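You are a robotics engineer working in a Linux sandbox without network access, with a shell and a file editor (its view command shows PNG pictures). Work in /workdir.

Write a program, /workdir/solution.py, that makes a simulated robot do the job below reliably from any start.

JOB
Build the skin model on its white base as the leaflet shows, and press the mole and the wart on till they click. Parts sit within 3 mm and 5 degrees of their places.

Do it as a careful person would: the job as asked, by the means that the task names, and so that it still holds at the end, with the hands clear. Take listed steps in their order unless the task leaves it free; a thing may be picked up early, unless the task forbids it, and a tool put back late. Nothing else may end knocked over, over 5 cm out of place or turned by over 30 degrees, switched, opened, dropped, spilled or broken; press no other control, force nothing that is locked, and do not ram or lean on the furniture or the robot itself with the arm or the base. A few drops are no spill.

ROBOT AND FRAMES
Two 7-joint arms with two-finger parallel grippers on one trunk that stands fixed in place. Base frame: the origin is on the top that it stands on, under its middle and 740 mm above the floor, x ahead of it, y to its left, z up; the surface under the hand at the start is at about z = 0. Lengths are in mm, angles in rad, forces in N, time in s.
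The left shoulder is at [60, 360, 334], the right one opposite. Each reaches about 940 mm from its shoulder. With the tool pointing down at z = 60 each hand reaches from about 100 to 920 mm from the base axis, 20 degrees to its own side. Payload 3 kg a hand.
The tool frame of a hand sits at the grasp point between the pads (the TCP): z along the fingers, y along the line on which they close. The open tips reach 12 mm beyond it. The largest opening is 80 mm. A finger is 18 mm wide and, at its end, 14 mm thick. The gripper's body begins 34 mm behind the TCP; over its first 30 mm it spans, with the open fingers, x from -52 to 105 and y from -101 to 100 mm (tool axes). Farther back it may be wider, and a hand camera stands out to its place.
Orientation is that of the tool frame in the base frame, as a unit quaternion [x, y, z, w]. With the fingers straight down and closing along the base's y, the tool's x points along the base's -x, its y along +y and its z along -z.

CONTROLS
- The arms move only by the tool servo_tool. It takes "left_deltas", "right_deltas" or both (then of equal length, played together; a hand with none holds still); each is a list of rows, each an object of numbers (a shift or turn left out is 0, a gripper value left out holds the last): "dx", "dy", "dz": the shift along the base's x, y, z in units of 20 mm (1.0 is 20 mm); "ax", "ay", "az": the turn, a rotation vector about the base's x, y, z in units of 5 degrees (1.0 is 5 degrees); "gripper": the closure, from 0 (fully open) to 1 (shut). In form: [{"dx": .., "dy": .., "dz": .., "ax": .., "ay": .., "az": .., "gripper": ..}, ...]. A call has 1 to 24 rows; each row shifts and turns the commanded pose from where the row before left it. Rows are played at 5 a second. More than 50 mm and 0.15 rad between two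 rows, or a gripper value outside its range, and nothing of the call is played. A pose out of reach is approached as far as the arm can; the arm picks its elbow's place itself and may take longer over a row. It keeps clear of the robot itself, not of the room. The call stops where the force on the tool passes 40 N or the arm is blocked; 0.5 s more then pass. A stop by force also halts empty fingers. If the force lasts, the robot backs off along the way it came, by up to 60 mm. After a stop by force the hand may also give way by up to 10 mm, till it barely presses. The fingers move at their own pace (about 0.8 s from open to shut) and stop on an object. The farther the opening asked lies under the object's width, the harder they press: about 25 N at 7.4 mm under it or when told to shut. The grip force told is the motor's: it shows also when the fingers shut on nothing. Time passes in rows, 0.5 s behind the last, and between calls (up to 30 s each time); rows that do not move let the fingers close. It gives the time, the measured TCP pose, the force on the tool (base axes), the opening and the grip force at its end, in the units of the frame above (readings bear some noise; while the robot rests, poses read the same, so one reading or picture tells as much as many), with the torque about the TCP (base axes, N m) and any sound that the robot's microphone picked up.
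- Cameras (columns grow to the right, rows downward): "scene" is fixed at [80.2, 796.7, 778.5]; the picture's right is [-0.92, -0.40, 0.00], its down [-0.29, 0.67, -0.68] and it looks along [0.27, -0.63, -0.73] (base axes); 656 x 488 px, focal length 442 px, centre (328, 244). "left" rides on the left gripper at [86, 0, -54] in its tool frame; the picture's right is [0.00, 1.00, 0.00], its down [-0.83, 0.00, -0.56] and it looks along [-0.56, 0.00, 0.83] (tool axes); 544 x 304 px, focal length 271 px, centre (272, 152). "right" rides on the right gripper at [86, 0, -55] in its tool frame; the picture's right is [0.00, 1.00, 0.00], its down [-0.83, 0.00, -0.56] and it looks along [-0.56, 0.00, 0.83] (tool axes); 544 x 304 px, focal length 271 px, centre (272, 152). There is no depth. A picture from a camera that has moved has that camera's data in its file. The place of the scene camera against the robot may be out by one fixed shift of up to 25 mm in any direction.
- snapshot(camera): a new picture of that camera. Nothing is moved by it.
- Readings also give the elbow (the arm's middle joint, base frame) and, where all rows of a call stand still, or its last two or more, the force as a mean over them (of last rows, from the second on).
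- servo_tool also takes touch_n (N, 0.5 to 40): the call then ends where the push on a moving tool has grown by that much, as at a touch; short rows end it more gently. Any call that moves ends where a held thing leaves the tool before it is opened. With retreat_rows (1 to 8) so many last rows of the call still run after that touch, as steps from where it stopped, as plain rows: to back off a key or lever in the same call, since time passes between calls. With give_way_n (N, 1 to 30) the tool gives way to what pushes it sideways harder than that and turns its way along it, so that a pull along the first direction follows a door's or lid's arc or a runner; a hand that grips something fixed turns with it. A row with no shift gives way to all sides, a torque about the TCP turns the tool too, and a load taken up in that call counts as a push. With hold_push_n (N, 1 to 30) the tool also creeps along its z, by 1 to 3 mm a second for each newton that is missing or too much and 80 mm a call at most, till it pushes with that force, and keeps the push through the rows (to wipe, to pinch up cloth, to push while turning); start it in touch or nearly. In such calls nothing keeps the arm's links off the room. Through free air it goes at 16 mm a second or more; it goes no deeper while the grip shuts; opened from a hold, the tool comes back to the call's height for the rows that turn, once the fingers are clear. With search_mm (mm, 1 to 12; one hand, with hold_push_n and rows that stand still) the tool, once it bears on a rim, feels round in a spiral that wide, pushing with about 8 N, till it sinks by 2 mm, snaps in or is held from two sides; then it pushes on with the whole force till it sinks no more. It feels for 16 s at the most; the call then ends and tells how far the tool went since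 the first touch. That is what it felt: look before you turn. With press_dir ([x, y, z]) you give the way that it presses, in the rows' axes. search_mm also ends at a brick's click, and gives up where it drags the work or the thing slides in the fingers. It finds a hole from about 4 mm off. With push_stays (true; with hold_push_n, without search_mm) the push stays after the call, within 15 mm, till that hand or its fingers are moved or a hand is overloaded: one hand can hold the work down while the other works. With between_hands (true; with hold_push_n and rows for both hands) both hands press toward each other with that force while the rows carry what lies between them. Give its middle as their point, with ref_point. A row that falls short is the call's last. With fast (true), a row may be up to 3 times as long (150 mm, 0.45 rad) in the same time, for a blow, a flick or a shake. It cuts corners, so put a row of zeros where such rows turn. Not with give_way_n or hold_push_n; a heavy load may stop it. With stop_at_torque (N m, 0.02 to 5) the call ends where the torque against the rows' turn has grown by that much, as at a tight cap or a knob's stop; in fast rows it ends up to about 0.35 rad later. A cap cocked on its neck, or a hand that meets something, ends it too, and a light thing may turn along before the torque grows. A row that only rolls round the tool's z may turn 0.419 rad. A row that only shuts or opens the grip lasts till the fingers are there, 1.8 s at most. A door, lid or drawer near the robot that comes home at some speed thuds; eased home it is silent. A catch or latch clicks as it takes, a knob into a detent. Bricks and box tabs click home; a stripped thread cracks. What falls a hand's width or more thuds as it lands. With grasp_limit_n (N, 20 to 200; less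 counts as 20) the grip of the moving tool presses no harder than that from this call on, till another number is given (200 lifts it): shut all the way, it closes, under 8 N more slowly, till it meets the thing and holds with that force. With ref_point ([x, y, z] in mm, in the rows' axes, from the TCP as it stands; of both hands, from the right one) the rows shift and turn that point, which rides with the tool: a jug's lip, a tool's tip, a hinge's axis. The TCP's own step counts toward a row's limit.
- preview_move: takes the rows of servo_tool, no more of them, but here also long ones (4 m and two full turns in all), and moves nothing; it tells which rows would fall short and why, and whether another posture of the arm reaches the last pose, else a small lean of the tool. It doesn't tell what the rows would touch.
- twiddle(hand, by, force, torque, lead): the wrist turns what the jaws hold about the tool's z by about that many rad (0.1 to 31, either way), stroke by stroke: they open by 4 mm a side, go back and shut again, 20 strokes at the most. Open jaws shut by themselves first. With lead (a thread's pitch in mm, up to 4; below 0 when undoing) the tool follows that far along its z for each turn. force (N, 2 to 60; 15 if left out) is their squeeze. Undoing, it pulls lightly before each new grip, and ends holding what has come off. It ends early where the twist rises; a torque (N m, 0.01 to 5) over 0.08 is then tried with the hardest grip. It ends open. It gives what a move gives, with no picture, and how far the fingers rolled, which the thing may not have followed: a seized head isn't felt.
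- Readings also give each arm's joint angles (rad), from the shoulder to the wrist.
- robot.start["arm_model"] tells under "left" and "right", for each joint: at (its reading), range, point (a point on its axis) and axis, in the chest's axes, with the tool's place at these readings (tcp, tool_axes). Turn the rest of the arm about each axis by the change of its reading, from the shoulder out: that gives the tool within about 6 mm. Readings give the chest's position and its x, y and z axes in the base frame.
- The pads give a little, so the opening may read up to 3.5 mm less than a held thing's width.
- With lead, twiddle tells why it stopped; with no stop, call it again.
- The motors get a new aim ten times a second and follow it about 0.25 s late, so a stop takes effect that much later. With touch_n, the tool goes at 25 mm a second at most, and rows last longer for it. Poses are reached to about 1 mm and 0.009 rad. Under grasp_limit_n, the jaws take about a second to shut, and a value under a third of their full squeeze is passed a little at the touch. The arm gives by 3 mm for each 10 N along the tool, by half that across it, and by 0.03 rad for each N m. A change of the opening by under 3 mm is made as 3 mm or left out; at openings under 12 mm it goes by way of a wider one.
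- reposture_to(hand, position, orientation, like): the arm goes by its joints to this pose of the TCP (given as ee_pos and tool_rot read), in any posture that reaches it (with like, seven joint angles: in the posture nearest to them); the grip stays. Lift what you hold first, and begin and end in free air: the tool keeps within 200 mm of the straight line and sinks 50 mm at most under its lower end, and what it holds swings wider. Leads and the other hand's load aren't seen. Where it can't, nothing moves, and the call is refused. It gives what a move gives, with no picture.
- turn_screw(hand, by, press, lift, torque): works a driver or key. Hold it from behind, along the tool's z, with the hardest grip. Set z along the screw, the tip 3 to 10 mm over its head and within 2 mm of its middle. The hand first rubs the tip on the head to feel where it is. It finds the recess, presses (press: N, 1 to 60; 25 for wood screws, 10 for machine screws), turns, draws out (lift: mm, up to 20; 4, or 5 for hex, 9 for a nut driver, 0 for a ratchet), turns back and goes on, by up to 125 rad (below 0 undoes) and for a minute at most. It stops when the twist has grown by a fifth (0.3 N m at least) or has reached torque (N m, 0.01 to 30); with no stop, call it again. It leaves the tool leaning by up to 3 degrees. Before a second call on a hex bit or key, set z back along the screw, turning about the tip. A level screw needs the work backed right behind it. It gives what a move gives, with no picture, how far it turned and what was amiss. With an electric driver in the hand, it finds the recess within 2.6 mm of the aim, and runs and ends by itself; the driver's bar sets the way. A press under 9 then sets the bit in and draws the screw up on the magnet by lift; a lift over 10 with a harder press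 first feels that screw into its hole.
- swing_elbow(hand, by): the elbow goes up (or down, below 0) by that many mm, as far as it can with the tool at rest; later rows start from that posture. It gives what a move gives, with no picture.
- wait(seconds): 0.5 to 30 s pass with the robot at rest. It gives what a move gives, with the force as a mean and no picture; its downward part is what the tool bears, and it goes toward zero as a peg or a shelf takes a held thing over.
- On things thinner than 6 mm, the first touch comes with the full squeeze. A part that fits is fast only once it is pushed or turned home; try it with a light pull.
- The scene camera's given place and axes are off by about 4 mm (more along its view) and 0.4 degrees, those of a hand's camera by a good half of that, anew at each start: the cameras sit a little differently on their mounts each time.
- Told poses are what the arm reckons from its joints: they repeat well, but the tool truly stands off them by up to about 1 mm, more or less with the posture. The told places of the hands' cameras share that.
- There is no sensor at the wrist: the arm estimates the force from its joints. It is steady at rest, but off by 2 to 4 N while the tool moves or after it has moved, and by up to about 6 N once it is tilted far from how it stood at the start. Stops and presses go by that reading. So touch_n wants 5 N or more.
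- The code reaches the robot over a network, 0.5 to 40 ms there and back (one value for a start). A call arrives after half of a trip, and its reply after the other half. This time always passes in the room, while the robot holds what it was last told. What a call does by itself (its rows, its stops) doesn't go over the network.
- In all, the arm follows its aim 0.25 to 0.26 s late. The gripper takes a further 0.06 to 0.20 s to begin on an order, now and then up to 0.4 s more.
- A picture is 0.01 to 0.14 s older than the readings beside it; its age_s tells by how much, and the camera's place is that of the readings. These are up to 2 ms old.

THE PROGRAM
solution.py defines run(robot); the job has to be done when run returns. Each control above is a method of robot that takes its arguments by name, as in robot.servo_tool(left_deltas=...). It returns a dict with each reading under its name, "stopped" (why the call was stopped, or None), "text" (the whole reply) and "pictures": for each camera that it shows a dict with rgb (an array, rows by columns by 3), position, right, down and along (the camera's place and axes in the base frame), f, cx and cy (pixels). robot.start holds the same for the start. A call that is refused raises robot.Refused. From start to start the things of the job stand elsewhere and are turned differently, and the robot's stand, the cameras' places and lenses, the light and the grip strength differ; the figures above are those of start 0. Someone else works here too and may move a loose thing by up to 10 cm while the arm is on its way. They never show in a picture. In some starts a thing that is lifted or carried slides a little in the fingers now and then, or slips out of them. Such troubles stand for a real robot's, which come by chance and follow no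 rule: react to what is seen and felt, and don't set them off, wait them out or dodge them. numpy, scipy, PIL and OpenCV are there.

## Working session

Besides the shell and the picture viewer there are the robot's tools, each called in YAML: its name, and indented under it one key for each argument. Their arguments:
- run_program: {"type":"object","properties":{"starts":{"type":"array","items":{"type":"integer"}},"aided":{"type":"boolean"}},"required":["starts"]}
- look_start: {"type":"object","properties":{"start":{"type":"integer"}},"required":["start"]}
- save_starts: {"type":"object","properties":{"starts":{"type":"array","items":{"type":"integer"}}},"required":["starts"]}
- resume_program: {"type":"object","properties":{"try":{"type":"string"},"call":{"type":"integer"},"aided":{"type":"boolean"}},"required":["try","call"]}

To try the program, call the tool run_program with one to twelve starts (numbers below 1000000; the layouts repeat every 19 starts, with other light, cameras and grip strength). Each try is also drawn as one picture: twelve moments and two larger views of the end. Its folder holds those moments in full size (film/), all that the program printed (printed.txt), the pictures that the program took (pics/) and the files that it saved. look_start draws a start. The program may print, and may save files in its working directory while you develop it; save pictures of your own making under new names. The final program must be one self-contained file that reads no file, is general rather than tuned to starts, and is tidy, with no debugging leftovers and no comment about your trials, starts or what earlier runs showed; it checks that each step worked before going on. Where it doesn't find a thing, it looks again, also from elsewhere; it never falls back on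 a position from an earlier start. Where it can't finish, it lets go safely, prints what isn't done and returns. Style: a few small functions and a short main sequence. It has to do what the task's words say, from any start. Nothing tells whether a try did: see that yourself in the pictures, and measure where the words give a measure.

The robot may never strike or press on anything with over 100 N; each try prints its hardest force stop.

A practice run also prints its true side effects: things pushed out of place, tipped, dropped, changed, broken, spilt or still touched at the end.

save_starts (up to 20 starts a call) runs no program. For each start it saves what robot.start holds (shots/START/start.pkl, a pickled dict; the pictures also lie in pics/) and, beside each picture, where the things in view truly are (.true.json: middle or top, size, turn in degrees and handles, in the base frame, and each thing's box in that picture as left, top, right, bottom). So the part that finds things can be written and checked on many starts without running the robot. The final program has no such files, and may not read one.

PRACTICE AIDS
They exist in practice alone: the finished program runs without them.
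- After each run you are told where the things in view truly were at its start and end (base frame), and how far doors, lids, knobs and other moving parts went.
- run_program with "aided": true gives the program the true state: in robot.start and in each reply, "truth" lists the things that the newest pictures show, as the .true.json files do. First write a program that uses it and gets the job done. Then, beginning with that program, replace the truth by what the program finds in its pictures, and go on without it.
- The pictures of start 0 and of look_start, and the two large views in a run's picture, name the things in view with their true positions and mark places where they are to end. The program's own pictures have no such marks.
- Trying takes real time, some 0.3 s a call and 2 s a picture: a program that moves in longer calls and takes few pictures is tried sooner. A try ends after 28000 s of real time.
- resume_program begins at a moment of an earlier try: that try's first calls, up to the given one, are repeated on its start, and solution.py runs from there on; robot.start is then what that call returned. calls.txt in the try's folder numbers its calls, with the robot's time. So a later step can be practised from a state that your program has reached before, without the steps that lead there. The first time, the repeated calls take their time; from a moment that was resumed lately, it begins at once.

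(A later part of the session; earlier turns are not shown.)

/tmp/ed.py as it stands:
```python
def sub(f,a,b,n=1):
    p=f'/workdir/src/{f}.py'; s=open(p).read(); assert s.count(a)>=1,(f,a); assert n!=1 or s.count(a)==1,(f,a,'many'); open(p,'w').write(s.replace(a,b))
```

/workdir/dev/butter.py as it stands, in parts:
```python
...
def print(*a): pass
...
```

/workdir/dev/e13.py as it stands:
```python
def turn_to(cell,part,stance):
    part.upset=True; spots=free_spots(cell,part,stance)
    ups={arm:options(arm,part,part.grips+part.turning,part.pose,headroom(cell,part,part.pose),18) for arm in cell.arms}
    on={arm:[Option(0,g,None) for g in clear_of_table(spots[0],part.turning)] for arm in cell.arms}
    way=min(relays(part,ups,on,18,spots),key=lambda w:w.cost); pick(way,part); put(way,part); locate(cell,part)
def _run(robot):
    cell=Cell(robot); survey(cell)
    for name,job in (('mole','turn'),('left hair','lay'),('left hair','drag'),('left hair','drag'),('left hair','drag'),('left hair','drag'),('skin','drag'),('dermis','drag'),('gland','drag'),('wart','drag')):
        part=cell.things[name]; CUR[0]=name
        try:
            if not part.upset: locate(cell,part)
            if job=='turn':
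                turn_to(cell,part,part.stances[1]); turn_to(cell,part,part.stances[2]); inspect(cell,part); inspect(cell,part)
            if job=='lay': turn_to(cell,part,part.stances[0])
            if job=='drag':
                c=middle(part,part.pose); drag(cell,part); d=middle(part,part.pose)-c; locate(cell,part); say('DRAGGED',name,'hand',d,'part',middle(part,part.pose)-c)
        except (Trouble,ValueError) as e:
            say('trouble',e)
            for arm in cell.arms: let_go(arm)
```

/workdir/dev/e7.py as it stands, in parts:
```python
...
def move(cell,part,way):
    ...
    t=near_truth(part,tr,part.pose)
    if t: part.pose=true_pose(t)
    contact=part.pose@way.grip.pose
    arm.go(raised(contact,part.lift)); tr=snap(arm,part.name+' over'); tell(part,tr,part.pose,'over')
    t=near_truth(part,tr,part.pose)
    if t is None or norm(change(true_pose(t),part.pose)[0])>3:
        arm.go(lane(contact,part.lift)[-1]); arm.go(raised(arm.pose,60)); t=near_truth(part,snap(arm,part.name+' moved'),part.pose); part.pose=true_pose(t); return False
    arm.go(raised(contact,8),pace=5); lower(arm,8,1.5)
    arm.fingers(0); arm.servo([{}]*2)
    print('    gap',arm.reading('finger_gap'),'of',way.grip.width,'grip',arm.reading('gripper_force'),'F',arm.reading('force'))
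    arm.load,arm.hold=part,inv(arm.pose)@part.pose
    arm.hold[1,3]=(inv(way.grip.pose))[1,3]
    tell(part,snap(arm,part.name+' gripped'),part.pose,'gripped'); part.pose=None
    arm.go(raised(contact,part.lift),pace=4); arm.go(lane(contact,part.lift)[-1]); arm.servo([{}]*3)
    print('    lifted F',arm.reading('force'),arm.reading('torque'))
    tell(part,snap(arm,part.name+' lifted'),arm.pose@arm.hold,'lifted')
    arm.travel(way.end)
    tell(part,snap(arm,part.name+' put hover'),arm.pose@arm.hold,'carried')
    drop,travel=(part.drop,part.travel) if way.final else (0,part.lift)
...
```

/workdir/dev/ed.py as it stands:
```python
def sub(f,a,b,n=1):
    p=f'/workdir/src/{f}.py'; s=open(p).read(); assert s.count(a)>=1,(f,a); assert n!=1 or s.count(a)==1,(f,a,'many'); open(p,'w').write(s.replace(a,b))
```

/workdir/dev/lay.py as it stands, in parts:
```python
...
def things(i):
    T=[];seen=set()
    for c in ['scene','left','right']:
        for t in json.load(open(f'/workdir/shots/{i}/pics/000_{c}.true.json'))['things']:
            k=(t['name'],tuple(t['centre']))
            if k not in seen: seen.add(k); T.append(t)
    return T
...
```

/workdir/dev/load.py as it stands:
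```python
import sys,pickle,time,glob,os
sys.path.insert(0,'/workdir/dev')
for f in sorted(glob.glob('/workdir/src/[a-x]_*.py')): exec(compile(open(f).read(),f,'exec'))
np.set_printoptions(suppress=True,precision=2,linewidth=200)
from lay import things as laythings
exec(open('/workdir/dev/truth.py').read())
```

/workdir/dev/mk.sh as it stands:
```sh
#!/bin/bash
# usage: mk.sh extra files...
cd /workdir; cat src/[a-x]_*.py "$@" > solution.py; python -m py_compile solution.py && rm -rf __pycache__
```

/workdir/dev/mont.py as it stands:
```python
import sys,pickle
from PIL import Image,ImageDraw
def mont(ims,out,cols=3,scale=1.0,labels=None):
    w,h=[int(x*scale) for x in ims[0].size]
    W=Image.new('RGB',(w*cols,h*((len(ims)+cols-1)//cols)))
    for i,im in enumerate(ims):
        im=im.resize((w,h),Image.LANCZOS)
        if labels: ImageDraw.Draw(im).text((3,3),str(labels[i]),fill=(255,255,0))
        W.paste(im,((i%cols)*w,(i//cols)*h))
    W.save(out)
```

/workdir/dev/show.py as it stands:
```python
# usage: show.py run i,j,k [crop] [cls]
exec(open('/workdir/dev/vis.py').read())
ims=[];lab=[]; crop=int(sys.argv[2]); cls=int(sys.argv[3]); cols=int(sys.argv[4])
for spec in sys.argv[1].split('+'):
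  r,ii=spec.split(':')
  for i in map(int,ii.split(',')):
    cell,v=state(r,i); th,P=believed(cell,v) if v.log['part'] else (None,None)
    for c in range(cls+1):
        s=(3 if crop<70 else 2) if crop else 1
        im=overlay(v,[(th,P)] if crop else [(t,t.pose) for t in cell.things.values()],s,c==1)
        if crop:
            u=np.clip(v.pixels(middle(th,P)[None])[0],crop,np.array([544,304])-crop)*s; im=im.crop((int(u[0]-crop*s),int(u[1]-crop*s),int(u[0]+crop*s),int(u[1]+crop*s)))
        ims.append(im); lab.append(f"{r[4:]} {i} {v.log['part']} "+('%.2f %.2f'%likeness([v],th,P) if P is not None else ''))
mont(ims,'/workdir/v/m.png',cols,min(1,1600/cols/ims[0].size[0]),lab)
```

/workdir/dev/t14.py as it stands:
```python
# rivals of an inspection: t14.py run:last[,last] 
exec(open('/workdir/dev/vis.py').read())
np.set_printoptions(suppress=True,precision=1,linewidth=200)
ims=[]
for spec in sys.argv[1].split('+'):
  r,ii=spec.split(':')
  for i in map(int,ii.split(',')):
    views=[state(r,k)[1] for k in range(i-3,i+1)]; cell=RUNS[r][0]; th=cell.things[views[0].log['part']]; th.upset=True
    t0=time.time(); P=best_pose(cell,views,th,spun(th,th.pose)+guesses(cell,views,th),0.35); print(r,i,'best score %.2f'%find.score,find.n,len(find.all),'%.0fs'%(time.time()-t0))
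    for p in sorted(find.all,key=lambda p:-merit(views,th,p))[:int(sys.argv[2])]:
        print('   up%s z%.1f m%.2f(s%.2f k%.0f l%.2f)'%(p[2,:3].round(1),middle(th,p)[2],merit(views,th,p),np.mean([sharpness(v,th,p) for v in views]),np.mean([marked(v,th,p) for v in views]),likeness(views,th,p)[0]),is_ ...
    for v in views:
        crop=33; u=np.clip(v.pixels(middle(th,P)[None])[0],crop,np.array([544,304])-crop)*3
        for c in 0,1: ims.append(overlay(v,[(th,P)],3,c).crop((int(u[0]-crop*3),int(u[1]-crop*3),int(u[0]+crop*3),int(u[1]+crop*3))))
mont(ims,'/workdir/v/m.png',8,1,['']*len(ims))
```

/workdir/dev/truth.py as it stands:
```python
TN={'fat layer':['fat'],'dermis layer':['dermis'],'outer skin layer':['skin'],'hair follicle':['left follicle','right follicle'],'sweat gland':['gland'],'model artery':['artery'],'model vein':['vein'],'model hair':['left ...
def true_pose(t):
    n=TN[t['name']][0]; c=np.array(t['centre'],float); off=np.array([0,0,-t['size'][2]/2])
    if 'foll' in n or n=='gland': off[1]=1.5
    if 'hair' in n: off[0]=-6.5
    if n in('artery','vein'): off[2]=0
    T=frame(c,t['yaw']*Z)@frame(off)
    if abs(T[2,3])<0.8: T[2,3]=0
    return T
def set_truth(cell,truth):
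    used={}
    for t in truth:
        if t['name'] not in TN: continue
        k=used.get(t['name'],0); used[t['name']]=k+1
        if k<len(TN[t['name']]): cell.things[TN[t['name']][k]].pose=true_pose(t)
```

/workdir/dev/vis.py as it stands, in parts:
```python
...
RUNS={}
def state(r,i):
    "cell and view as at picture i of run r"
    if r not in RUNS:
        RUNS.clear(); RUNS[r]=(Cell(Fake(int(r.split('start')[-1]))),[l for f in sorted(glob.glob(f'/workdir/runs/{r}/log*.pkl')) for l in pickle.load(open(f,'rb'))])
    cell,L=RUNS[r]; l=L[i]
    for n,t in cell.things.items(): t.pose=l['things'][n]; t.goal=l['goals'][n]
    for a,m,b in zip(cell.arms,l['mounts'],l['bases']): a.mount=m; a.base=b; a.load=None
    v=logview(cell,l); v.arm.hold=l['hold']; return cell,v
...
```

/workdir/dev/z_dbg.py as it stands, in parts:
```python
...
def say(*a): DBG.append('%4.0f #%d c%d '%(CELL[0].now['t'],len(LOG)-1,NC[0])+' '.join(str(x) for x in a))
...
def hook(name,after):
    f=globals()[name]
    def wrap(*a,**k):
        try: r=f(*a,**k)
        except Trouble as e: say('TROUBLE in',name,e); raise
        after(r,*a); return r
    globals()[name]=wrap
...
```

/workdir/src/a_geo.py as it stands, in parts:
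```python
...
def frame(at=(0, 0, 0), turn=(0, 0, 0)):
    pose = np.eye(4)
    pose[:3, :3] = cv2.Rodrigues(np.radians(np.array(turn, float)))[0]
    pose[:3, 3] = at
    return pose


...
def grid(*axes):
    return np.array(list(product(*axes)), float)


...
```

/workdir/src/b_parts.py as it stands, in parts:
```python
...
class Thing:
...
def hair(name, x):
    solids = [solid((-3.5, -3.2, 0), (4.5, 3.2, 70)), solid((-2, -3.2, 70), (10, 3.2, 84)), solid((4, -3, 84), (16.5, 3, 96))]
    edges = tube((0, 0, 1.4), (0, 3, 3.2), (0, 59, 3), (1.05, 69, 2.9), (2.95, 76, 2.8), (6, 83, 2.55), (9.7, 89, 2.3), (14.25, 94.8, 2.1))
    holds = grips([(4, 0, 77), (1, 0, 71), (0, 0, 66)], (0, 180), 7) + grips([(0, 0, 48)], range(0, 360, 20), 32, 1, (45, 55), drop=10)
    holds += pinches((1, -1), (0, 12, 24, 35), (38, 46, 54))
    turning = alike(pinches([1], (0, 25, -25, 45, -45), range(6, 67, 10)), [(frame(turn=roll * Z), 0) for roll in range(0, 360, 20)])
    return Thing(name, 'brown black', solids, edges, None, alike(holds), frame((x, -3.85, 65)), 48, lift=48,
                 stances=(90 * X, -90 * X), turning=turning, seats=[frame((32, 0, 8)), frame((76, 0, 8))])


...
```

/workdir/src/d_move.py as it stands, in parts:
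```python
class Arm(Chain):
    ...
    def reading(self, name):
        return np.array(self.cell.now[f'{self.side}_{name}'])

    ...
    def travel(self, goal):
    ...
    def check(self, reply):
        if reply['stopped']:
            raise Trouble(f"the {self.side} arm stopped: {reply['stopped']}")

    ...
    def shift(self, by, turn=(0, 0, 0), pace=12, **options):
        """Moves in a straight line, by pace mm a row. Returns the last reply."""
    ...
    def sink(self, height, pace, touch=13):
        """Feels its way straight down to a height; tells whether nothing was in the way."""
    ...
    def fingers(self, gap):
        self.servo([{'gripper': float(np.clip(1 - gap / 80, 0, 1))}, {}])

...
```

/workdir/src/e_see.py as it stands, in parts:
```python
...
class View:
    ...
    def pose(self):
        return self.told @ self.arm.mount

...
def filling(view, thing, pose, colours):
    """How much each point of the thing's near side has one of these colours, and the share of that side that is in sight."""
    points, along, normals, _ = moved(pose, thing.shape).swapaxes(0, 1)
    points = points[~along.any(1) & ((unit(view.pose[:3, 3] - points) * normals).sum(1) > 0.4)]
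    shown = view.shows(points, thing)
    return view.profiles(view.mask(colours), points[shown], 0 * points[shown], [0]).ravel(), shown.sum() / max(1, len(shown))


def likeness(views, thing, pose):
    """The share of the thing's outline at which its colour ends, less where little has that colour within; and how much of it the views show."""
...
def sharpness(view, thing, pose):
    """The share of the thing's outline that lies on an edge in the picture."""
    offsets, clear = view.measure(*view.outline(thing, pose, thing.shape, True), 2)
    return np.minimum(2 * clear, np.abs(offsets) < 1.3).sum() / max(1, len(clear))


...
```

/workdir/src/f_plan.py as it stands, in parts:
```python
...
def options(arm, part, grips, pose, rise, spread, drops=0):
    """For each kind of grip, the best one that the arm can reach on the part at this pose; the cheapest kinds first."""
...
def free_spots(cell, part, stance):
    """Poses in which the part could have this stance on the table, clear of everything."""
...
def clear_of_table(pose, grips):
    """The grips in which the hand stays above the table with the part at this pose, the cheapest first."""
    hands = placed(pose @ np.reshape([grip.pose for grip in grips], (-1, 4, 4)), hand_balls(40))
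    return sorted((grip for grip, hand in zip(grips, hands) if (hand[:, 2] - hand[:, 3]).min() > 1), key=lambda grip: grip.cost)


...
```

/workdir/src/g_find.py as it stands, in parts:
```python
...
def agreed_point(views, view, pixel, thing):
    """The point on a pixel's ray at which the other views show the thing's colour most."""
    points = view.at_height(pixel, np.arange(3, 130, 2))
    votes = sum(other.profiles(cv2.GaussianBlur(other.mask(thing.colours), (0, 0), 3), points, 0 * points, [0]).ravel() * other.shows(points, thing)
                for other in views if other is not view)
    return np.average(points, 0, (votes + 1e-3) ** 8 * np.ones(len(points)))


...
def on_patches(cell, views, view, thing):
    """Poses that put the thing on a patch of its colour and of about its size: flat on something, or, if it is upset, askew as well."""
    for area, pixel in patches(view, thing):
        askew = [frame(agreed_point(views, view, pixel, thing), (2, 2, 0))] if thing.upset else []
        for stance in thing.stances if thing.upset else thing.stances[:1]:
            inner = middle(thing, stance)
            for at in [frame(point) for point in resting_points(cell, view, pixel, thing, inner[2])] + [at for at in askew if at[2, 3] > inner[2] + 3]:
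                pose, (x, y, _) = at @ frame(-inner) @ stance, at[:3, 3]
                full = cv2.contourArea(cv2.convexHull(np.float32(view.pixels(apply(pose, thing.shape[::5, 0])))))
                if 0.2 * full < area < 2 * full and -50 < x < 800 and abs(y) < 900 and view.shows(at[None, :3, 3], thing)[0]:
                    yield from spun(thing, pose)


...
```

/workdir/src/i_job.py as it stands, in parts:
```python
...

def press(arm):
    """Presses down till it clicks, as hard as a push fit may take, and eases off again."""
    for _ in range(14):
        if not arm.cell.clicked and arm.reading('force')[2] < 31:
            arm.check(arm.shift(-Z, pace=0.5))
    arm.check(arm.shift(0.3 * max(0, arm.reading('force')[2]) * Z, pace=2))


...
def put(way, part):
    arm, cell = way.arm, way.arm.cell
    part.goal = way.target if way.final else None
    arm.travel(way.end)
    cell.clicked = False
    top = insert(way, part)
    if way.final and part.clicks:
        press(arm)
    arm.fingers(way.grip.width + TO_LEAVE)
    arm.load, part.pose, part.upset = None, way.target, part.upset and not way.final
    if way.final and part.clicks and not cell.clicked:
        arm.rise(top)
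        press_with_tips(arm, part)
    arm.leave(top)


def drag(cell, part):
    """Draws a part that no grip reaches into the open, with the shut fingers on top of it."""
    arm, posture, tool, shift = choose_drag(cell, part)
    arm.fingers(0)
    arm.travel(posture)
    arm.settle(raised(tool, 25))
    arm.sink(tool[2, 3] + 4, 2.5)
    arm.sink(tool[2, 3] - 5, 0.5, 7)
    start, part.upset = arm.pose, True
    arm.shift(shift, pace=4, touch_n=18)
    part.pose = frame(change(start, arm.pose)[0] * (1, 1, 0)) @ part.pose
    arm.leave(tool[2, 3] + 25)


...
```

run_program:
  starts: [3,15]
  aided: true

```text
start 3: the program ran to its end; ended at 1079 s after 482 calls; force stops 0; side effects: none; picture: runs/025_start3/film.png
truly, at the start (base frame, mm): fat layer middle [243.0, 261.0, 15.0], turned 1.0 degrees; dermis layer middle [480.0, -462.0, 22.0], turned -33.0 degrees; outer skin layer middle [420.0, 257.0, 7.0], turned -83.0 degrees; hair follicle middle [409.0, -281.0, 17.0], turned 113.0 degrees; hair follicle middle [385.0, 553.0, 17.0], turned 145.0 degrees; sweat gland middle [365.0, 370.0, 17.0], turned -13.0 degrees; model artery middle [482.0, -221.0, 20.0], turned -92.0 degrees; model vein middle [481.0, -266.0, 20.0], turned -92.0 degrees; model hair middle [485.0, -319.0, 56.0], turned -32.0 degrees; model hair middle [483.0, -363.0, 56.0], turned -32.0 degrees; model mole middle [354.0, 234.0, 8.0], turned -73.0 degrees; model wart middle [423.0, -86.0, 8.0], turned 145.0 degrees; leaflet middle [657.0, -11.0, 133.0], turned -92.0 degrees; model parts rest middle [480.0, -287.0, 16.0], turned -92.0 degrees; model wipes tub middle [749.0, -550.0, 70.0], turned -102.0 degrees; skin model base middle [276.0, 50.0, 58.0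], turned -90.0 degrees
truly, at the end (base frame, mm): fat layer middle [243.0, 261.0, 15.0], turned 1.0 degrees; dermis layer middle [476.0, -461.0, 22.0], turned -33.0 degrees; outer skin layer middle [422.0, 250.0, 7.0], turned -83.0 degrees; hair follicle middle [409.0, -281.0, 17.0], turned 113.0 degrees; hair follicle middle [385.0, 553.0, 17.0], turned 145.0 degrees; model artery middle [482.0, -221.0, 20.0], turned -92.0 degrees; model vein middle [481.0, -266.0, 20.0], turned -92.0 degrees; model hair middle [382.0, -118.0, 3.0], turned 42.0 degrees; model hair middle [483.0, -363.0, 56.0], turned -32.0 degrees; model mole middle [397.0, 101.0, 11.0], turned 46.0 degrees; model wart middle [423.0, -83.0, 8.0], turned 145.0 degrees; skin model base middle [276.0, 50.0, 58.0], turned -90.0 degrees; model parts rest middle [480.0, -287.0, 16.0], turned -92.0 degrees; leaflet middle [657.0, -11.0, 133.0], turned -92.0 degrees

start 15: the program ran to its end; ended at 1217 s after 526 calls; force stops 0; side effects: none; picture: runs/025_start15/film.png
truly, at the start (base frame, mm): fat layer middle [185.0, 641.0, 15.0], turned 49.0 degrees; dermis layer middle [231.0, 37.0, 22.0], turned -24.0 degrees; outer skin layer middle [444.0, 213.0, 7.0], turned 1.0 degrees; hair follicle middle [378.0, 90.0, 17.0], turned 14.0 degrees; hair follicle middle [482.0, 428.0, 17.0], turned -48.0 degrees; sweat gland middle [365.0, 434.0, 17.0], turned 154.0 degrees; model artery middle [421.0, -10.0, 20.0], turned -56.0 degrees; model vein middle [446.0, -47.0, 20.0], turned -56.0 degrees; model hair middle [481.0, -87.0, 56.0], turned 4.0 degrees; model hair middle [506.0, -124.0, 56.0], turned 4.0 degrees; model mole middle [344.0, 618.0, 8.0], turned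 -5.0 degrees; model wart middle [315.0, -112.0, 8.0], turned -46.0 degrees; model parts rest middle [458.0, -65.0, 16.0], turned -56.0 degrees; leaflet middle [683.0, 290.0, 133.0], turned -84.0 degrees; model wipes tub middle [749.0, -350.0, 70.0], turned -102.0 degrees; skin model base middle [276.0, 250.0, 58.0], turned -90.0 degrees
truly, at the end (base frame, mm): fat layer middle [185.0, 641.0, 15.0], turned 49.0 degrees; dermis layer middle [231.0, -51.0, 22.0], turned -26.0 degrees; outer skin layer middle [452.0, 201.0, 7.0], turned 0.0 degrees; hair follicle middle [378.0, 90.0, 17.0], turned 14.0 degrees; hair follicle middle [482.0, 428.0, 17.0], turned -48.0 degrees; sweat gland middle [367.0, 430.0, 17.0], turned 153.0 degrees; model artery middle [421.0, -10.0, 20.0], turned -56.0 degrees; model vein middle [446.0, -47.0, 20.0], turned -56.0 degrees; model hair middle [481.0, -88.0, 56.0], turned 4.0 degrees; model hair middle [362.0, -231.0, 3.0], turned 89.0 degrees; model mole middle [243.0, 401.0, 11.0], turned 138.0 degrees; model wart middle [315.0, -109.0, 8.0], turned -46.0 degrees; model parts rest middle [458.0, -65.0, 16.0], turned -56.0 degrees; skin model base middle [276.0, 250.0, 58.0], turned -90.0 degrees
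```

```bash
cd /workdir; for r in 025_start3 025_start15; do echo $r; grep -E "DRAG|trouble|stop|inspect mole|lower" runs/$r/dbg.txt | sed -E 's/ +/ /g; s/\[ /[/g; s/ \]/]/g; s/\.([] ])/\1/g; s/stopped in row ([0-9]+).*(\[\(array)/row \1 \2/; s/array//g' | cut -d' ' -f3,5- | cut -c1-125; done
```

```text
025_start3
#33 inspect mole True 0.85 [354 233.9 9.4] err [0 -0.1 -0 0] tilt 0/0
#38 stop sink row 11 [(([406.5, 93.4, 19.3]), ([0.7, -1.8, 5.3]))]
#38 lower True 1.0 [-2.7 1.2 12.3]
#42 inspect mole True 0.87 [397.8 99.8 10.8] up [1 0 -0] err [-0.2 -0.2 -0.2 0] tilt 88/90
#42 trouble min() iterable argument is empty
#49 stop sink row 11 [(([346.6, -149.5, 21.8]), ([1.3, 1.8, 3.9]))]
#49 lower False 5.2 [1.3 1.8 3.9]
#53 DRAG left hair left [345.3 -153.8 18.1] tilt 0 [25 43.3 0]
#53 stop sink row 15 [(([344.9, -155.2, 19.1]), ([1 , 2.1, 0.5]))]
#53 stop sink row 7 [(([344.8, -154.7, 19.1]), ([0.3, 1.6, 0.5]))]
#57 DRAGGED left hair hand [25.3 43.1 0] part [9.2 13.6 0]
#57 DRAG left hair left [366.4 -154.1 18.1] tilt 0 [110 0 0]
#57 stop sink row 16 [(([366.6, -154.4, 19]), ([1.2, 0 , 1.3]))]
#57 stop sink row 9 [(([366.5, -154.3, 18.9]), ([1.6, -0.4, 0.7]))]
#68 DRAGGED left hair hand [108.8 0.5 0] part [29.3 0.2 0]
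#68 DRAG left hair left [378.6 -137.1 18.1] tilt 0 [-12.9 48.3 0]
#68 stop sink row 13 [(([378.6, -137.1, 19.1]), ([-0.2, 0.8, 0.5]))]
#68 stop sink row 9 [(([378.8, -137.3, 19.1]), ([-0.3, 1.5, 1]))]
#72 DRAGGED left hair hand [-13 48.5 0] part [-5.4 14.7 0]
#72 DRAG left hair left [374.1 -121.6 18.2] tilt 0 [0 50 0]
#72 stop sink row 16 [(([374.3, -122.2, 19.1]), ([-1.1, 2.1, 0.6]))]
#72 stop sink row 7 [(([374.4, -122.4, 19.1]), ([-1.1, 1.7, -0.1]))]
#76 DRAGGED left hair hand [0.1 49.9 0] part [0 3.3 0]
#78 DRAG skin right [430.1 226.5 26] tilt 0 [28.5 -106.3 0]
#78 stop sink row 17 [(([430.4, 227.1, 25.9]), ([-0.4, 0.7, 1.6]))]
#78 stop sink row 9 [(([430.5, 227.2, 25.9]), ([-0.1, 0.7, 1.4]))]
#89 DRAGGED skin hand [28 -106.4 0] part [1.9 -7.5 0]
#91 DRAG dermis right [467.8 -465.3 58.4] tilt 19 [-106.3 28.5 0]
#91 stop sink row 14 [(([467.9, -465.8, 58.4]), ([-0.2, -0.2, 1.3]))]
#91 stop sink row 5 [(([467.9, -465.8, 58.4]), ([-0.1, -0.3, 1.1]))]
#102 DRAGGED dermis hand [-106.8 28.4 0] part [-3.9 1.2 0]
#104 DRAG gland right [354.8 367.7 46] tilt 0 [-50 0 0]
#104 stop sink row 14 [(([355 , 368.1, 45.9]), ([-1.2, 0.1, 2.4]))]
#104 stop sink row 10 [(([355 , 368.5, 45.9]), ([-1.6, 0.4, 2.5]))]
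#108 DRAGGED gland hand [-49.3 -1 0] part [-1.1 1.1 0]
c446 wart left [422.4 -83.3 27.9] tilt 0 [0 110 0]
c451 sink row 14 [(([422.2, -83.7, 28.5]), ([-0.7, 1.9, -0.3]))]
c452 sink row 7 [(([422.3, -83.7, 28.5]), ([-0.1, 2.1, -0.3]))]
c482 wart hand [-0.3 109.1 0] part [-0.1 4 0]
025_start15
#23 inspect mole True 0.87 [344.5 618 9.4] err [0.5 0 -0 0] tilt 0/0
#28 stop sink row 10 [(([254 , 406.3, 19.5]), ([-0.9, 0.9, 2]))]
#28 stop sink row 6 [(([254 , 406.4, 19.5]), ([-0.6, 1.1, 1.2]))]
#28 lower True 1.2 [-0.6 1.1 1.2]
#32 inspect mole True 0.75 [243.6 401.9 10.8] up [-1 0 0] err [-0.4 -0.1 -0.2 0] tilt 85/90
#32 trouble min() iterable argument is empty
#39 stop sink row 11 [(([356.9, -302.6, 17.9]), ([-3 , -0.5, 1.3]))]
#39 lower True 0.6 [-4.9 -0.5 8.9]
#43 DRAG left hair left [350 -302.1 17.5] tilt 0 [0 110 0]
#43 stop sink row 14 [(([350.2, -302.5, 19.2]), ([0.8, 0.8, 1.9]))]
#43 stop sink row 9 [(([350.2, -302.6, 19.2]), ([0.4, 2.1, 0.9]))]
#54 DRAGGED left hair hand [0 110 0] part [-0.9 24.6 -1.6]
#54 DRAG left hair left [347.2 -279.5 18.1] tilt 0 [55 95.3 0]
#54 stop sink row 14 [(([346.7, -279.7, 19.4]), ([-0.6, 1.9, 0.7]))]
#54 stop sink row 11 [(([347.2, -280.2, 19.4]), ([-1 , 0 , 2.1]))]
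#65 DRAGGED left hair hand [56.2 95.4 0] part [4.8 7 -0]
#65 DRAG left hair left [365.4 -273.9 18.2] tilt 0 [28.5 106.3 0]
#65 stop sink row 15 [(([365.9, -274.2, 19.2]), ([0.2, 0.4, 1.4]))]
#65 stop sink row 9 [(([366 , -274.6, 19.1]), ([1.9, 0.7, 1.6]))]
#76 DRAGGED left hair hand [27.8 107.3 0] part [2.7 11.6 0]
#76 DRAG left hair left [369.7 -260.9 18] tilt 0 [12.9 48.3 0]
#76 stop sink row 17 [(([369.6, -261.2, 19.1]), ([-0.6, 0.2, 0.6]))]
#76 stop sink row 9 [(([369.7, -261 , 19.2]), ([-0.6, -0.4, 0.6]))]
#80 DRAGGED left hair hand [13.1 47.9 0] part [5.2 24.5 0]
#82 DRAG skin right [450.8 195.4 26] tilt 0 [55 -95.3 0]
#82 stop sink row 17 [(([451.1, 195.9, 26.4]), ([-2.3, 0.1, 0.8]))]
#82 stop sink row 7 [(([450.8, 196 , 26.3]), ([-2.1, 0.1, 1.6]))]
#93 DRAGGED skin hand [55.9 -94.7 0] part [7.8 -11.5 0]
#95 DRAG dermis right [245.8 23.8 56] tilt 0 [77.8 -77.8 0]
#106 DRAGGED dermis hand [78 -78.7 0] part [0.8 -88.2 -0]
#108 DRAG gland left [366.6 422.6 48.4] tilt 19 [55 -95.3 0]
c420 sink row 10 [(([368 , 422.8, 48.9]), ([-1.1, 1.3, 0.9]))]
c421 sink row 3 [(([367.9, 422.6, 49]), ([-0.8, 0.8, -0.1]))]
c467 gland hand [56.1 -95.1 0] part [2.6 -4.7 0]
c476 wart left [319.6 -109.4 27.2] tilt 0 [28.5 106.3 0]
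c486 sink row 10 [(([320.1, -109 , 28.8]), ([-0.8, 0.4, 2.6]))]
c487 sink row 7 [(([320.3, -109.5, 28.8]), ([-0.4, 1.1, 2.1]))]
c526 wart hand [27.5 106.6 0] part [1.1 3.3 0]
```

```bash
cd /workdir; python - <<'E'
exec(open('/workdir/dev/ed.py').read())
sub('i_job','''    arm.sink(tool[2, 3] - 5, 0.5, 7)
''','''    arm.sink(tool[2, 3] - 4, 0.5, 7)
    bear_down(arm, 11, 4)
''')
sub('i_job','''def press(arm):
    """Presses down till it clicks, as hard as a push fit may take, and eases off again."""
    for _ in range(14):
        if not arm.cell.clicked and arm.reading('force')[2] < 31:
            arm.check(arm.shift(-Z, pace=0.5))
''','''def bear_down(arm, force, depth):
    """Goes down by single mm till it clicks, or till the force or the depth is reached."""
    for _ in range(depth):
        if not arm.cell.clicked and arm.reading('force')[2] < force:
            arm.check(arm.shift(-Z, pace=0.5))


def press(arm):
    """Presses down till it clicks, as hard as a push fit may take, and eases off again."""
    bear_down(arm, 31, 14)
''')
sub('i_job',"""    arm.fingers(0)
    arm.travel(posture)
""","""    cell.clicked = False
    arm.fingers(0)
    arm.travel(posture)
""")
s=open('dev/e13.py').read()
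s=s.replace("clear_of_table(spots[0],part.turning)]","sorted(clear_of_table(spots[0],part.turning),key=lambda g:(spots[0]@g.pose)[2,2])]").replace("def _run","hook('bear_down',lambda r,arm,*a:say('DRAG bear',arm.pose[2,3],arm.reading('force')))\ndef _run")
open('dev/e13.py','w').write(s)
E
bash dev/mk.sh dev/truth.py dev/z_dbg.py dev/e13.py
```

```text
(no output)
```

run_program:
  starts: [3,15]
  aided: true

```text
start 3: the program ran to its end; ended at 1029 s after 460 calls; force stops 1, the hardest at 40 N; side effects: none; picture: runs/026_start3/film.png
truly, at the start (base frame, mm): fat layer middle [243.0, 261.0, 15.0], turned 1.0 degrees; dermis layer middle [480.0, -462.0, 22.0], turned -33.0 degrees; outer skin layer middle [420.0, 257.0, 7.0], turned -83.0 degrees; hair follicle middle [409.0, -281.0, 17.0], turned 113.0 degrees; hair follicle middle [385.0, 553.0, 17.0], turned 145.0 degrees; sweat gland middle [365.0, 370.0, 17.0], turned -13.0 degrees; model artery middle [482.0, -221.0, 20.0], turned -92.0 degrees; model vein middle [481.0, -266.0, 20.0], turned -92.0 degrees; model hair middle [485.0, -319.0, 56.0], turned -32.0 degrees; model hair middle [483.0, -363.0, 56.0], turned -32.0 degrees; model mole middle [354.0, 234.0, 8.0], turned -73.0 degrees; model wart middle [423.0, -86.0, 8.0], turned 145.0 degrees; leaflet middle [657.0, -11.0, 133.0], turned -92.0 degrees; model parts rest middle [480.0, -287.0, 16.0], turned -92.0 degrees; model wipes tub middle [749.0, -550.0, 70.0], turned -102.0 degrees; skin model base middle [276.0, 50.0, 58.0], turned -90.0 degrees
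truly, at the end (base frame, mm): fat layer middle [243.0, 261.0, 15.0], turned 1.0 degrees; dermis layer middle [374.0, -434.0, 22.0], turned -33.0 degrees; outer skin layer middle [499.0, 178.0, 7.0], turned -83.0 degrees; hair follicle middle [409.0, -281.0, 17.0], turned 113.0 degrees; model artery middle [482.0, -221.0, 20.0], turned -92.0 degrees; model vein middle [481.0, -266.0, 20.0], turned -92.0 degrees; model hair middle [427.0, -1.0, 9.0], turned 46.0 degrees; model hair middle [483.0, -363.0, 56.0], turned -32.0 degrees; model wart middle [423.0, -37.0, 8.0], turned 145.0 degrees; skin model base middle [276.0, 50.0, 58.0], turned -90.0 degrees; leaflet middle [657.0, -11.0, 133.0], turned -92.0 degrees; model parts rest middle [480.0, -287.0, 16.0], turned -92.0 degrees

start 15: the program ran to its end; ended at 1042 s after 461 calls; force stops 0; side effects: none; picture: runs/026_start15/film.png
truly, at the start (base frame, mm): fat layer middle [185.0, 641.0, 15.0], turned 49.0 degrees; dermis layer middle [231.0, 37.0, 22.0], turned -24.0 degrees; outer skin layer middle [444.0, 213.0, 7.0], turned 1.0 degrees; hair follicle middle [378.0, 90.0, 17.0], turned 14.0 degrees; hair follicle middle [482.0, 428.0, 17.0], turned -48.0 degrees; sweat gland middle [365.0, 434.0, 17.0], turned 154.0 degrees; model artery middle [421.0, -10.0, 20.0], turned -56.0 degrees; model vein middle [446.0, -47.0, 20.0], turned -56.0 degrees; model hair middle [481.0, -87.0, 56.0], turned 4.0 degrees; model hair middle [506.0, -124.0, 56.0], turned 4.0 degrees; model mole middle [344.0, 618.0, 8.0], turned -5.0 degrees; model wart middle [315.0, -112.0, 8.0], turned -46.0 degrees; model parts rest middle [458.0, -65.0, 16.0], turned -56.0 degrees; leaflet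 middle [683.0, 290.0, 133.0], turned -84.0 degrees; model wipes tub middle [749.0, -350.0, 70.0], turned -102.0 degrees; skin model base middle [276.0, 250.0, 58.0], turned -90.0 degrees
truly, at the end (base frame, mm): fat layer middle [185.0, 641.0, 15.0], turned 49.0 degrees; dermis layer middle [278.0, 49.0, 22.0], turned -24.0 degrees; outer skin layer middle [469.0, 171.0, 7.0], turned 0.0 degrees; hair follicle middle [378.0, 90.0, 17.0], turned 14.0 degrees; hair follicle middle [482.0, 428.0, 17.0], turned -48.0 degrees; sweat gland middle [372.0, 405.0, 10.0], turned -150.0 degrees; model artery middle [421.0, -10.0, 20.0], turned -56.0 degrees; model vein middle [446.0, -47.0, 20.0], turned -56.0 degrees; model hair middle [482.0, -87.0, 56.0], turned 4.0 degrees; model hair middle [499.0, 42.0, 3.0], turned -128.0 degrees; model mole middle [451.0, 355.0, 11.0], turned 47.0 degrees; model wart middle [357.0, -87.0, 8.0], turned -46.0 degrees; model parts rest middle [458.0, -65.0, 16.0], turned -56.0 degrees; skin model base middle [276.0, 250.0, 58.0], turned -90.0 degrees
```

```bash
cd /workdir; for r in 026_start3 026_start15; do echo $r; grep -E "DRAG|trouble|stop [^s]|inspect mole" runs/$r/dbg.txt | sed -E 's/^ *[0-9]+ (#[0-9]+) c[0-9]+/\1/; s/ +/ /g; s/\[ /[/g; s/ \]/]/g; s/\.([] ])/\1/g; s/stopped in row ([0-9]+).*(\[\(array)/row \1 \2/; s/array//g; s/left hair/hair/' | cut -c1-125; done
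```

```text
026_start3
#33 inspect mole True 0.87 [354.1 234 9.4] err [0.1 -0 -0 0] tilt 0/0
#36 trouble the mole has moved
#47 DRAG hair left [389.3 3.3 18.3] tilt 0 [12.9 48.3 0]
#47 DRAG bear 18.9 [-1.2 0.7 8.5]
#51 DRAGGED hair hand [12.4 46.6 0] part [13.8 45.1 0]
#51 DRAG hair right [415.9 34 18.2] tilt 0 [12.9 -48.3 0]
#51 DRAG bear 18.8 [-0.2 -1.3 6.2]
#97 DRAGGED hair hand [12.4 -46.4 0] part [-19 242.5 1.6]
#97 trouble no hand gets at the hair
#97 trouble no hand gets at the hair
#99 DRAG skin right [427.1 251.1 26] tilt 0 [77.8 -77.8 0]
#99 DRAG bear 26.1 [-1.9 -0.4 7]
#103 DRAGGED skin hand [77.8 -76.7 0] part [78.4 -79.1 0]
#105 DRAG dermis right [463.7 -448.8 58.4] tilt 19 [-106.3 28.5 0]
#105 DRAG bear 58.6 [-3.7 2.5 11.3]
#109 DRAGGED dermis hand [-105.2 27.9 0] part [-106.1 27.8 0]
#111 DRAG gland right [374.1 363.1 46] tilt 0 [95.3 -55 0]
#111 DRAG bear 46.0 [-1 -2 12]
#115 DRAGGED gland hand [94.1 -54.3 0] part [95.3 -55.4 0]
#117 DRAG wart left [421 -82.5 27.6] tilt 0 [0 50 0]
#117 DRAG bear 28.5 [-3.2 3.8 13.3]
#121 DRAGGED wart hand [0 48.1 0] part [-0.3 49.7 0]
026_start15
#23 inspect mole True 0.87 [344.8 618.2 9.4] err [0.8 0.2 -0 0] tilt 0/0
#32 inspect mole False 0.85 [446.3 353.6 10.8] up [-1 0 0] err [-3.7 -0.4 -0.2 0] tilt 85/90
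#39 inspect mole True 0.83 [451.9 353.9 10.8] up [-1 0 0] err [-0.2 -0.1 -0.2 0] tilt 85/90
#39 trouble min() iterable argument is empty
#50 DRAG hair right [494.3 56.6 18.2] tilt 0 [-25 43.3 0]
#50 DRAG bear 18.6 [-1.6 2.1 8.5]
#54 DRAGGED hair hand [-23.4 41.7 0] part [-31.8 32.6 0]
#54 DRAG hair right [474.5 76.6 18.1] tilt 0 [35.4 -35.4 0]
#54 DRAG bear 18.8 [-2.6 -0.5 6]
#58 DRAGGED hair hand [33.7 -34.1 0] part [34 -36 0]
#58 DRAG hair left [499.8 48.8 20.6] tilt 19 [-25 43.3 0]
#58 DRAG bear 20.9 [-1.2 2.2 10.5]
#69 DRAGGED hair hand [-23.1 41.3 0] part [-25.5 39.9 1.9]
#69 DRAG hair left [484.8 77.8 17.8] tilt 0 [25 -43.3 0]
#69 DRAG bear 19.9 [-2.7 2.6 7.9]
#73 DRAGGED hair hand [25 -42.6 0] part [26.9 -41.2 -1.9]
#75 DRAG skin right [451.1 196.1 26] tilt 0 [25 -43.3 0]
#75 DRAG bear 26.3 [-1.9 0.8 5.4]
#79 DRAGGED skin hand [24.7 -41.5 0] part [24.3 -42.4 0]
#81 DRAG dermis right [239.1 39 56] tilt 0 [48.3 12.9 0]
#81 DRAG bear 56.3 [-0.8 -1.2 8.5]
#85 DRAGGED dermis hand [46.7 13.9 0] part [47.3 12.7 0]
#87 DRAG gland left [367.1 423.1 48.4] tilt 19 [25 -43.3 0]
#87 DRAG bear 48.7 [-3.1 0.4 11.1]
#91 DRAGGED gland hand [23.6 -43.1 0] part [7.3 -27.7 -8.8]
#93 DRAG wart left [319.2 -110 27.6] tilt 0 [43.3 25 0]
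#93 DRAG bear 28.5 [0.8 1.1 6.8]
#97 DRAGGED wart hand [41.8 23 0] part [42.2 24.1 0]
```

```bash
cd /workdir; export OMP_NUM_THREADS=1; grep -E " #(3[3-6]|5[1-9]|[6-9][0-9]) " runs/026_start3/dbg.txt | sed -E 's/^ *[0-9]+ (#[0-9]+) c[0-9]+/\1/; s/ +/ /g; s/\[ /[/g; s/ \]/]/g; s/\.([] ])/\1/g; s/array//g' | cut -c1-190; grep -n -i "40 N\|limit" runs/026_start3/calls.txt | head -3; python dev/show.py 026_start3:36,52,53,54,55,94,95,96 60 1 8
```

```text
#33 inspect mole True 0.87 [354.1 234 9.4] err [0.1 -0 -0 0] tilt 0/0
#34 confirm err [-0.6 0.2 -0 0] tilt 0/0
#35 confirm err [-2.3 0.1 -0 0] tilt 0/0
#36 TROUBLE in confirm the mole has moved
#36 TROUBLE in pick the mole has moved
#36 trouble the mole has moved
#51 inspect left hair True 0.93 [411.7 42.3 3.2] up [0 1 0] err [0 -0 0.2 0] tilt 90/90
#51 DRAGGED left hair hand [12.4 46.6 0] part [13.8 45.1 0]
#51 DRAG left hair right [415.9 34 18.2] tilt 0 [12.9 -48.3 0]
#51 stop sink stopped in row 15 (right hand): the force on the tool changed by as much as was asked; the commanded pose now [(([416.2, 34.5, 18.9]), ([-0.3, -0.1, 0.4]))]
#51 stop sink stopped in row 7 (right hand): the force on the tool changed by as much as was asked; the commanded pose now l [(([416.5, 35 , 19]), ([-2.5, -2.4, 6.1]))]
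#51 DRAG bear 18.8 [-0.2 -1.3 6.2]
#55 inspect left hair False 0.71 [425.8 -4.6 3.2] up [0 -1 0] err [-5 -5.9 -5.8 0] tilt 90/90
#62 inspect left hair False 0.73 [428.6 -1.7 3.2] up [0 1 0] err [3.8 3.1 -5.8 0] tilt 90/90
#69 inspect left hair False 0.75 [428.4 -1.5 3.2] up [0 1 0] err [3.6 3.3 -5.8 0] tilt 90/90
#83 inspect left hair False 0.75 [425.5 -5 3.2] up [0 -1 0] err [-5.3 -6.3 -5.8 0] tilt 90/90
#97 inspect left hair True 0.72 [392.7 284.7 4.8] up [-0.8 0.5 0.1] err [-32.1 286.8 -7.9 0] tilt 90/86
#97 DRAGGED left hair hand [12.4 -46.4 0] part [-19 242.5 1.6]
#97 TROUBLE in choose_drag no hand gets at the left hair
#97 trouble no hand gets at the left hair
#97 TROUBLE in choose_drag no hand gets at the left hair
#97 trouble no hand gets at the left hair
#99 inspect skin True 0.83 [420.5 256.6 7] err [0.5 -0.4 0 0.2] tilt 0/0
#99 DRAG skin right [427.1 251.1 26] tilt 0 [77.8 -77.8 0]
#99 stop sink stopped in row 17 (right hand): the force on the tool changed by as much as was asked; the commanded pose now [(([427.5, 251.3, 26.1]), ([-2.7, -2.5, 8.7]))]
#99 stop sink stopped in row 9 (right hand): the force on the tool changed by as much as was asked; the commanded pose now l [(([427.4, 251.3, 26.1]), ([0 , 0.1, 1.7]))]
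#99 DRAG bear 26.1 [-1.9 -0.4 7]
```

View /workdir/v/m.png

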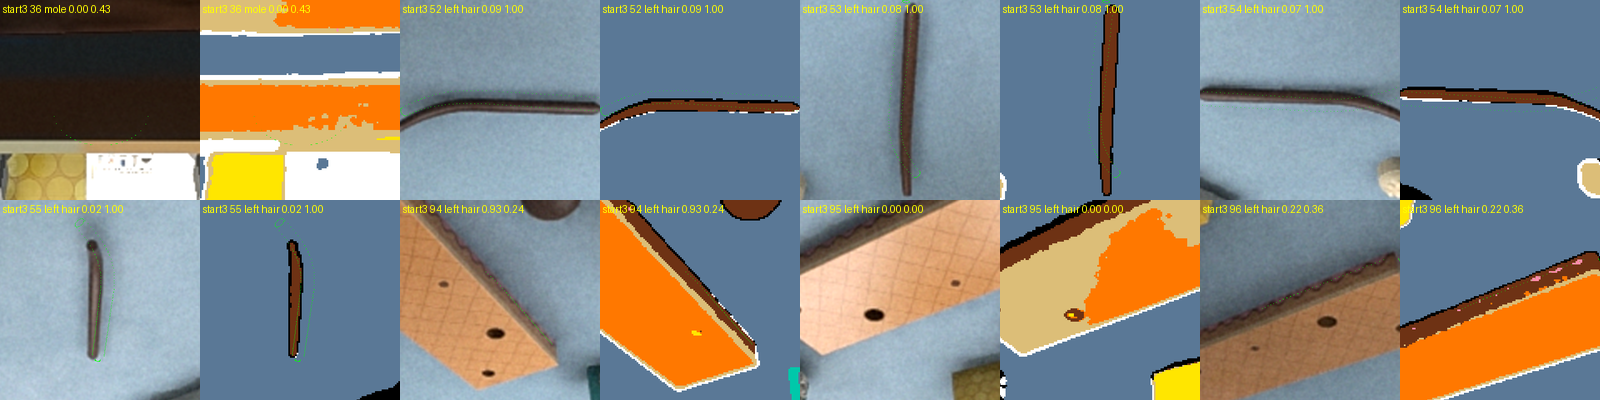

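```bash
cd /workdir; grep -vE "snapshot" runs/026_start3/calls.txt | grep -iE "stop|force" | head -3 | cut -c1-200; grep -E "stop [^s]|40 N|limit" runs/026_start3/dbg.txt | cut -c1-260; grep -E "passed" runs/026_start3/dbg.txt | head -2 | cut -c1-260; cat runs/026_start3/printed.txt | head
```

```text
1004 #117 c443 stop sink stopped in row 9 (left hand): the force on the tool passed its limit at 40 N (the readings are from after the  [(array([421.2, -82.7,  28.4]), array([-1.2,  1.2,  1.9]))]
1004 #117 c443 stop sink stopped in row 9 (left hand): the force on the tool passed its limit at 40 N (the readings are from after the  [(array([421.2, -82.7,  28.4]), array([-1.2,  1.2,  1.9]))]
```

```bash
cd /workdir; export OMP_NUM_THREADS=1; python - <<'E'
exec(open('/workdir/dev/ed.py').read())
sub('i_job','''    arm.sink(tool[2, 3] + 4, 2.5)
    arm.sink(tool[2, 3] - 4, 0.5, 7)
    bear_down(arm, 11, 4)
''','''    arm.sink(tool[2, 3] + 3, 1.5)
    bear_down(arm, 9, 9)
''')
sub('b_parts',"""    return Thing(name, 'brown black',""","""    stances = Rotation.from_euler('zx', grid((0, 180, 45, 90, 135), [90]), degrees=True).as_rotvec(degrees=True)
    return Thing(name, 'brown black',""")
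sub('b_parts',"stances=(90 * X, -90 * X), turning","stances=stances, turning")
sub('g_find',"""        askew = [frame(agreed_point(views, view, pixel, thing), (2, 2, 0))] if thing.upset else []
""","""        askew = [frame(agreed_point(views, view, pixel, thing), (2, 2, 0))] if thing.upset else []
""")
sub('g_find'," + [at for at in askew if at[2, 3] > inner[2] + 3]:"," + askew:")
E
cat > dev/t19.py <<'E'
# quality of upset inspections
exec(open('/workdir/dev/vis.py').read()); import re
np.set_printoptions(suppress=True,precision=2,linewidth=200)
Q=[]
for r in sys.argv[1].split(','):
    for s in open(f'/workdir/runs/{r}/dbg.txt'):
        m=re.match(r".*#(\d+) c\d+ inspect ([a-z ]+) (True|False) \S+ \[(.*?)\] up.* err \[(.*?)\]",s)
        if not m: continue
        i=int(m[1]); e=norm(np.array(m[5].split(),float)[:3]); views=[state(r,k)[1] for k in range(i-3,i+1)]; cell=RUNS[r][0]; th=cell.things[m[2]]; th.upset=True
        if i+1>=len(RUNS[r][1]): continue
        P=RUNS[r][1][i+1]['things'][m[2]]
        if P is None: continue
        seen=np.array([filling(v,th,P,'table')[1] for v in views]); sh=np.array([sharpness(v,th,P) for v in views]); li=np.array([likeness([v],th,P)[0] for v in views])
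        q=(sh*seen).sum()/(seen.sum()+1e-9); l=(li*seen).sum()/(seen.sum()+1e-9)
        if e>3 or q<.75 or seen.sum()<3 or m[3]=='False': print(r[4:],i,m[2],m[3],'err %.0f'%e,'seen %.1f sharp %.2f like %.2f'%(seen.sum(),q,l),sh)
        else: Q.append(q)
print(len(Q),min(Q))
E
python dev/t19.py 024_start3,024_start5,026_start3,026_start15 & python dev/t14.py 026_start3:55,62+026_start15:69 2; wait
```

```text
start3 127 gland False err 1 seen 4.0 sharp 0.88 like 0.71 [0.85 0.95 0.8  0.93]
start3 178 mole True err 3 seen 4.0 sharp 0.93 like 0.97 [0.97 0.89 0.92 0.95]
start5 75 gland False err 0 seen 4.0 sharp 0.85 like 0.91 [0.95 0.91 0.75 0.8 ]
start5 109 gland True err 1 seen 4.0 sharp 0.70 like 0.89 [0.46 0.84 0.59 0.89]
start5 122 mole True err 1 seen 4.0 sharp 0.52 like 0.69 [0.49 0.65 0.37 0.56]
start5 168 mole True err 1 seen 4.0 sharp 0.68 like 0.98 [0.31 1.   0.42 1.  ]
start5 210 wart False err 1 seen 3.7 sharp 0.72 like 0.73 [0.2  0.99 0.89 0.82]
start3 47 left hair True err 0 seen 4.0 sharp 0.10 like 0.00 [0.11 0.11 0.11 0.08]
start3 51 left hair True err 0 seen 4.0 sharp 0.23 like 0.00 [0.24 0.21 0.23 0.24]
start3 55 left hair False err 10 seen 4.0 sharp 0.82 like 0.76 [0.76 0.74 0.94 0.81]
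start3 62 left hair False err 8 seen 4.0 sharp 0.81 like 0.78 [0.9  0.74 0.8  0.8 ]
start3 69 left hair False err 8 seen 4.0 sharp 0.84 like 0.80 [0.96 0.84 0.82 0.76]
start3 83 left hair False err 10 seen 4.0 sharp 0.81 like 0.79 [0.81 0.96 0.75 0.73]
start3 97 left hair True err 289 seen 1.9 sharp 0.93 like 0.84 [0.98 0.   0.96 0.81]
start15 32 mole False err 4 seen 4.0 sharp 0.71 like 0.73 [0.73 0.7  0.77 0.66]
start15 39 mole True err 0 seen 4.0 sharp 0.70 like 0.83 [1.   0.45 0.37 1.  ]
start15 50 left hair True err 0 seen 4.0 sharp 0.21 like 0.01 [0.21 0.27 0.16 0.19]
start15 54 left hair True err 1 seen 3.8 sharp 0.27 like 0.11 [0.26 0.33 0.22 0.25]
start15 58 left hair True err 1 seen 4.0 sharp 0.22 like 0.01 [0.18 0.21 0.21 0.29]
start15 62 left hair False err 8 seen 4.0 sharp 0.82 like 0.79 [0.81 0.78 0.76 0.92]
start15 69 left hair True err 1 seen 4.0 sharp 0.17 like 0.00 [0.13 0.22 0.15 0.18]
51 0.772598165367627
026_start3 55 best score 0.93 615 49 25s
   up[1.  0.2 0. ] z4.8 m2.07(s1.00 k0 l1.00) True
   up[ 1.   0.1 -0. ] z5.3 m1.99(s1.00 k0 l1.00) False
026_start3 62 best score 0.93 552 51 23s
   up[1. 0. 0.] z5.7 m2.02(s0.95 k0 l0.98) True
   up[ 1.   0.1 -0. ] z5.5 m1.99(s1.00 k0 l1.00) False
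026_start15 69 best score 0.93 901 46 36s
   up[ 1.   0.2 -0. ] z5.1 m1.97(s0.98 k0 l1.00) False
   up[ 1.   0.2 -0. ] z5.1 m1.97(s0.98 k0 l1.00) False
```

```bash
cd /workdir; export OMP_NUM_THREADS=1; cat > /tmp/d.py <<'E'
exec(open('/workdir/dev/vis.py').read())
cell,v=state('026_start15',40); part=cell.things['mole']; print(part.pose); part.upset=True
for a in cell.arms: cell.now[a.side+'_joint angles']=a.parked
spots=free_spots(cell,part,part.stances[2]); print(len(spots),spots[0])
ups={arm:options(arm,part,part.grips+part.turning,part.pose,25,18) for arm in cell.arms}
tl=lambda T:round(np.degrees(np.arccos(np.clip(-T[2,2],-1,1)))*np.sign(T[2,0]))
for a in ups: print([(tl(part.pose@o.grip.pose),tl(o.grip.pose),o.grip.pose[2,3].round()) for o in ups[a].values()])
print(sorted({(tl(spots[0]@g.pose),tl(g.pose),g.pose[2,3].round()) for g in clear_of_table(spots[0],part.turning)}))
E
python /tmp/d.py | sed 's/np.float64//g'
```

```text
[[  0.     0.69   0.73 445.01]
 [ -0.     0.73  -0.69 360.4 ]
 [ -1.     0.     0.    10.8 ]
 [  0.     0.     0.     1.  ]]
100 [[ -0.71  -0.71   0.   450.  ]
 [ -0.71   0.71   0.   150.  ]
 [ -0.     0.    -1.    16.09]
 [  0.     0.     0.     1.  ]]
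[(45, -45, (18.0)), (45, -45, (18.0)), (52, -38, (18.0)), (52, -38, (18.0)), (38, -52, (18.0)), (38, -52, (18.0)), (33, -57, (18.0)), (33, -57, (18.0)), (27, -63, (18.0)), (27, -63, (18.0)), (15, -75, (14.0)), (15, -75, (14.0)), (0, -90, (8.0)), (0, -90, (8.0)), (0, -90, (8.0)), (0, -90, (8.0)), (-27, 63, (18.0)), (-27, 63, (18.0)), (-33, 57, (18.0)), (-33, 57, (18.0)), (-15, 75, (14.0)), (-15, 75, (14.0)), (-15, -105, (2.0)), (-15, -105, (2.0)), (57, -33, (18.0)), (57, -33, (18.0)), (0, 90, (8.0)), (0, 90, (8.0)), (0, 90, (8.0)), (0, 90, (8.0)), (27, 117, (-2.0)), (27, 117, (-2.0)), (15, 105, (2.0)), (15, 105, (2.0)), (33, 123, (-2.0)), (33, 123, (-2.0)), (38, 128, (-2.0)), (38, 128, (-2.0))]
[(33, -57, (18.0)), (33, -57, (18.0)), (-33, 57, (18.0)), (-33, 57, (18.0))]
[(-33, 147, (-2.0)), (-27, 153, (-2.0)), (-15, 165, (-2.0)), (0, -180, (-2.0)), (0, 180, (-2.0)), (15, -165, (-2.0)), (27, -153, (-2.0)), (33, -147, (-2.0)), (38, -142, (-2.0)), (45, -135, (-2.0)), (52, -128, (-2.0)), (57, -123, (-2.0))]
```

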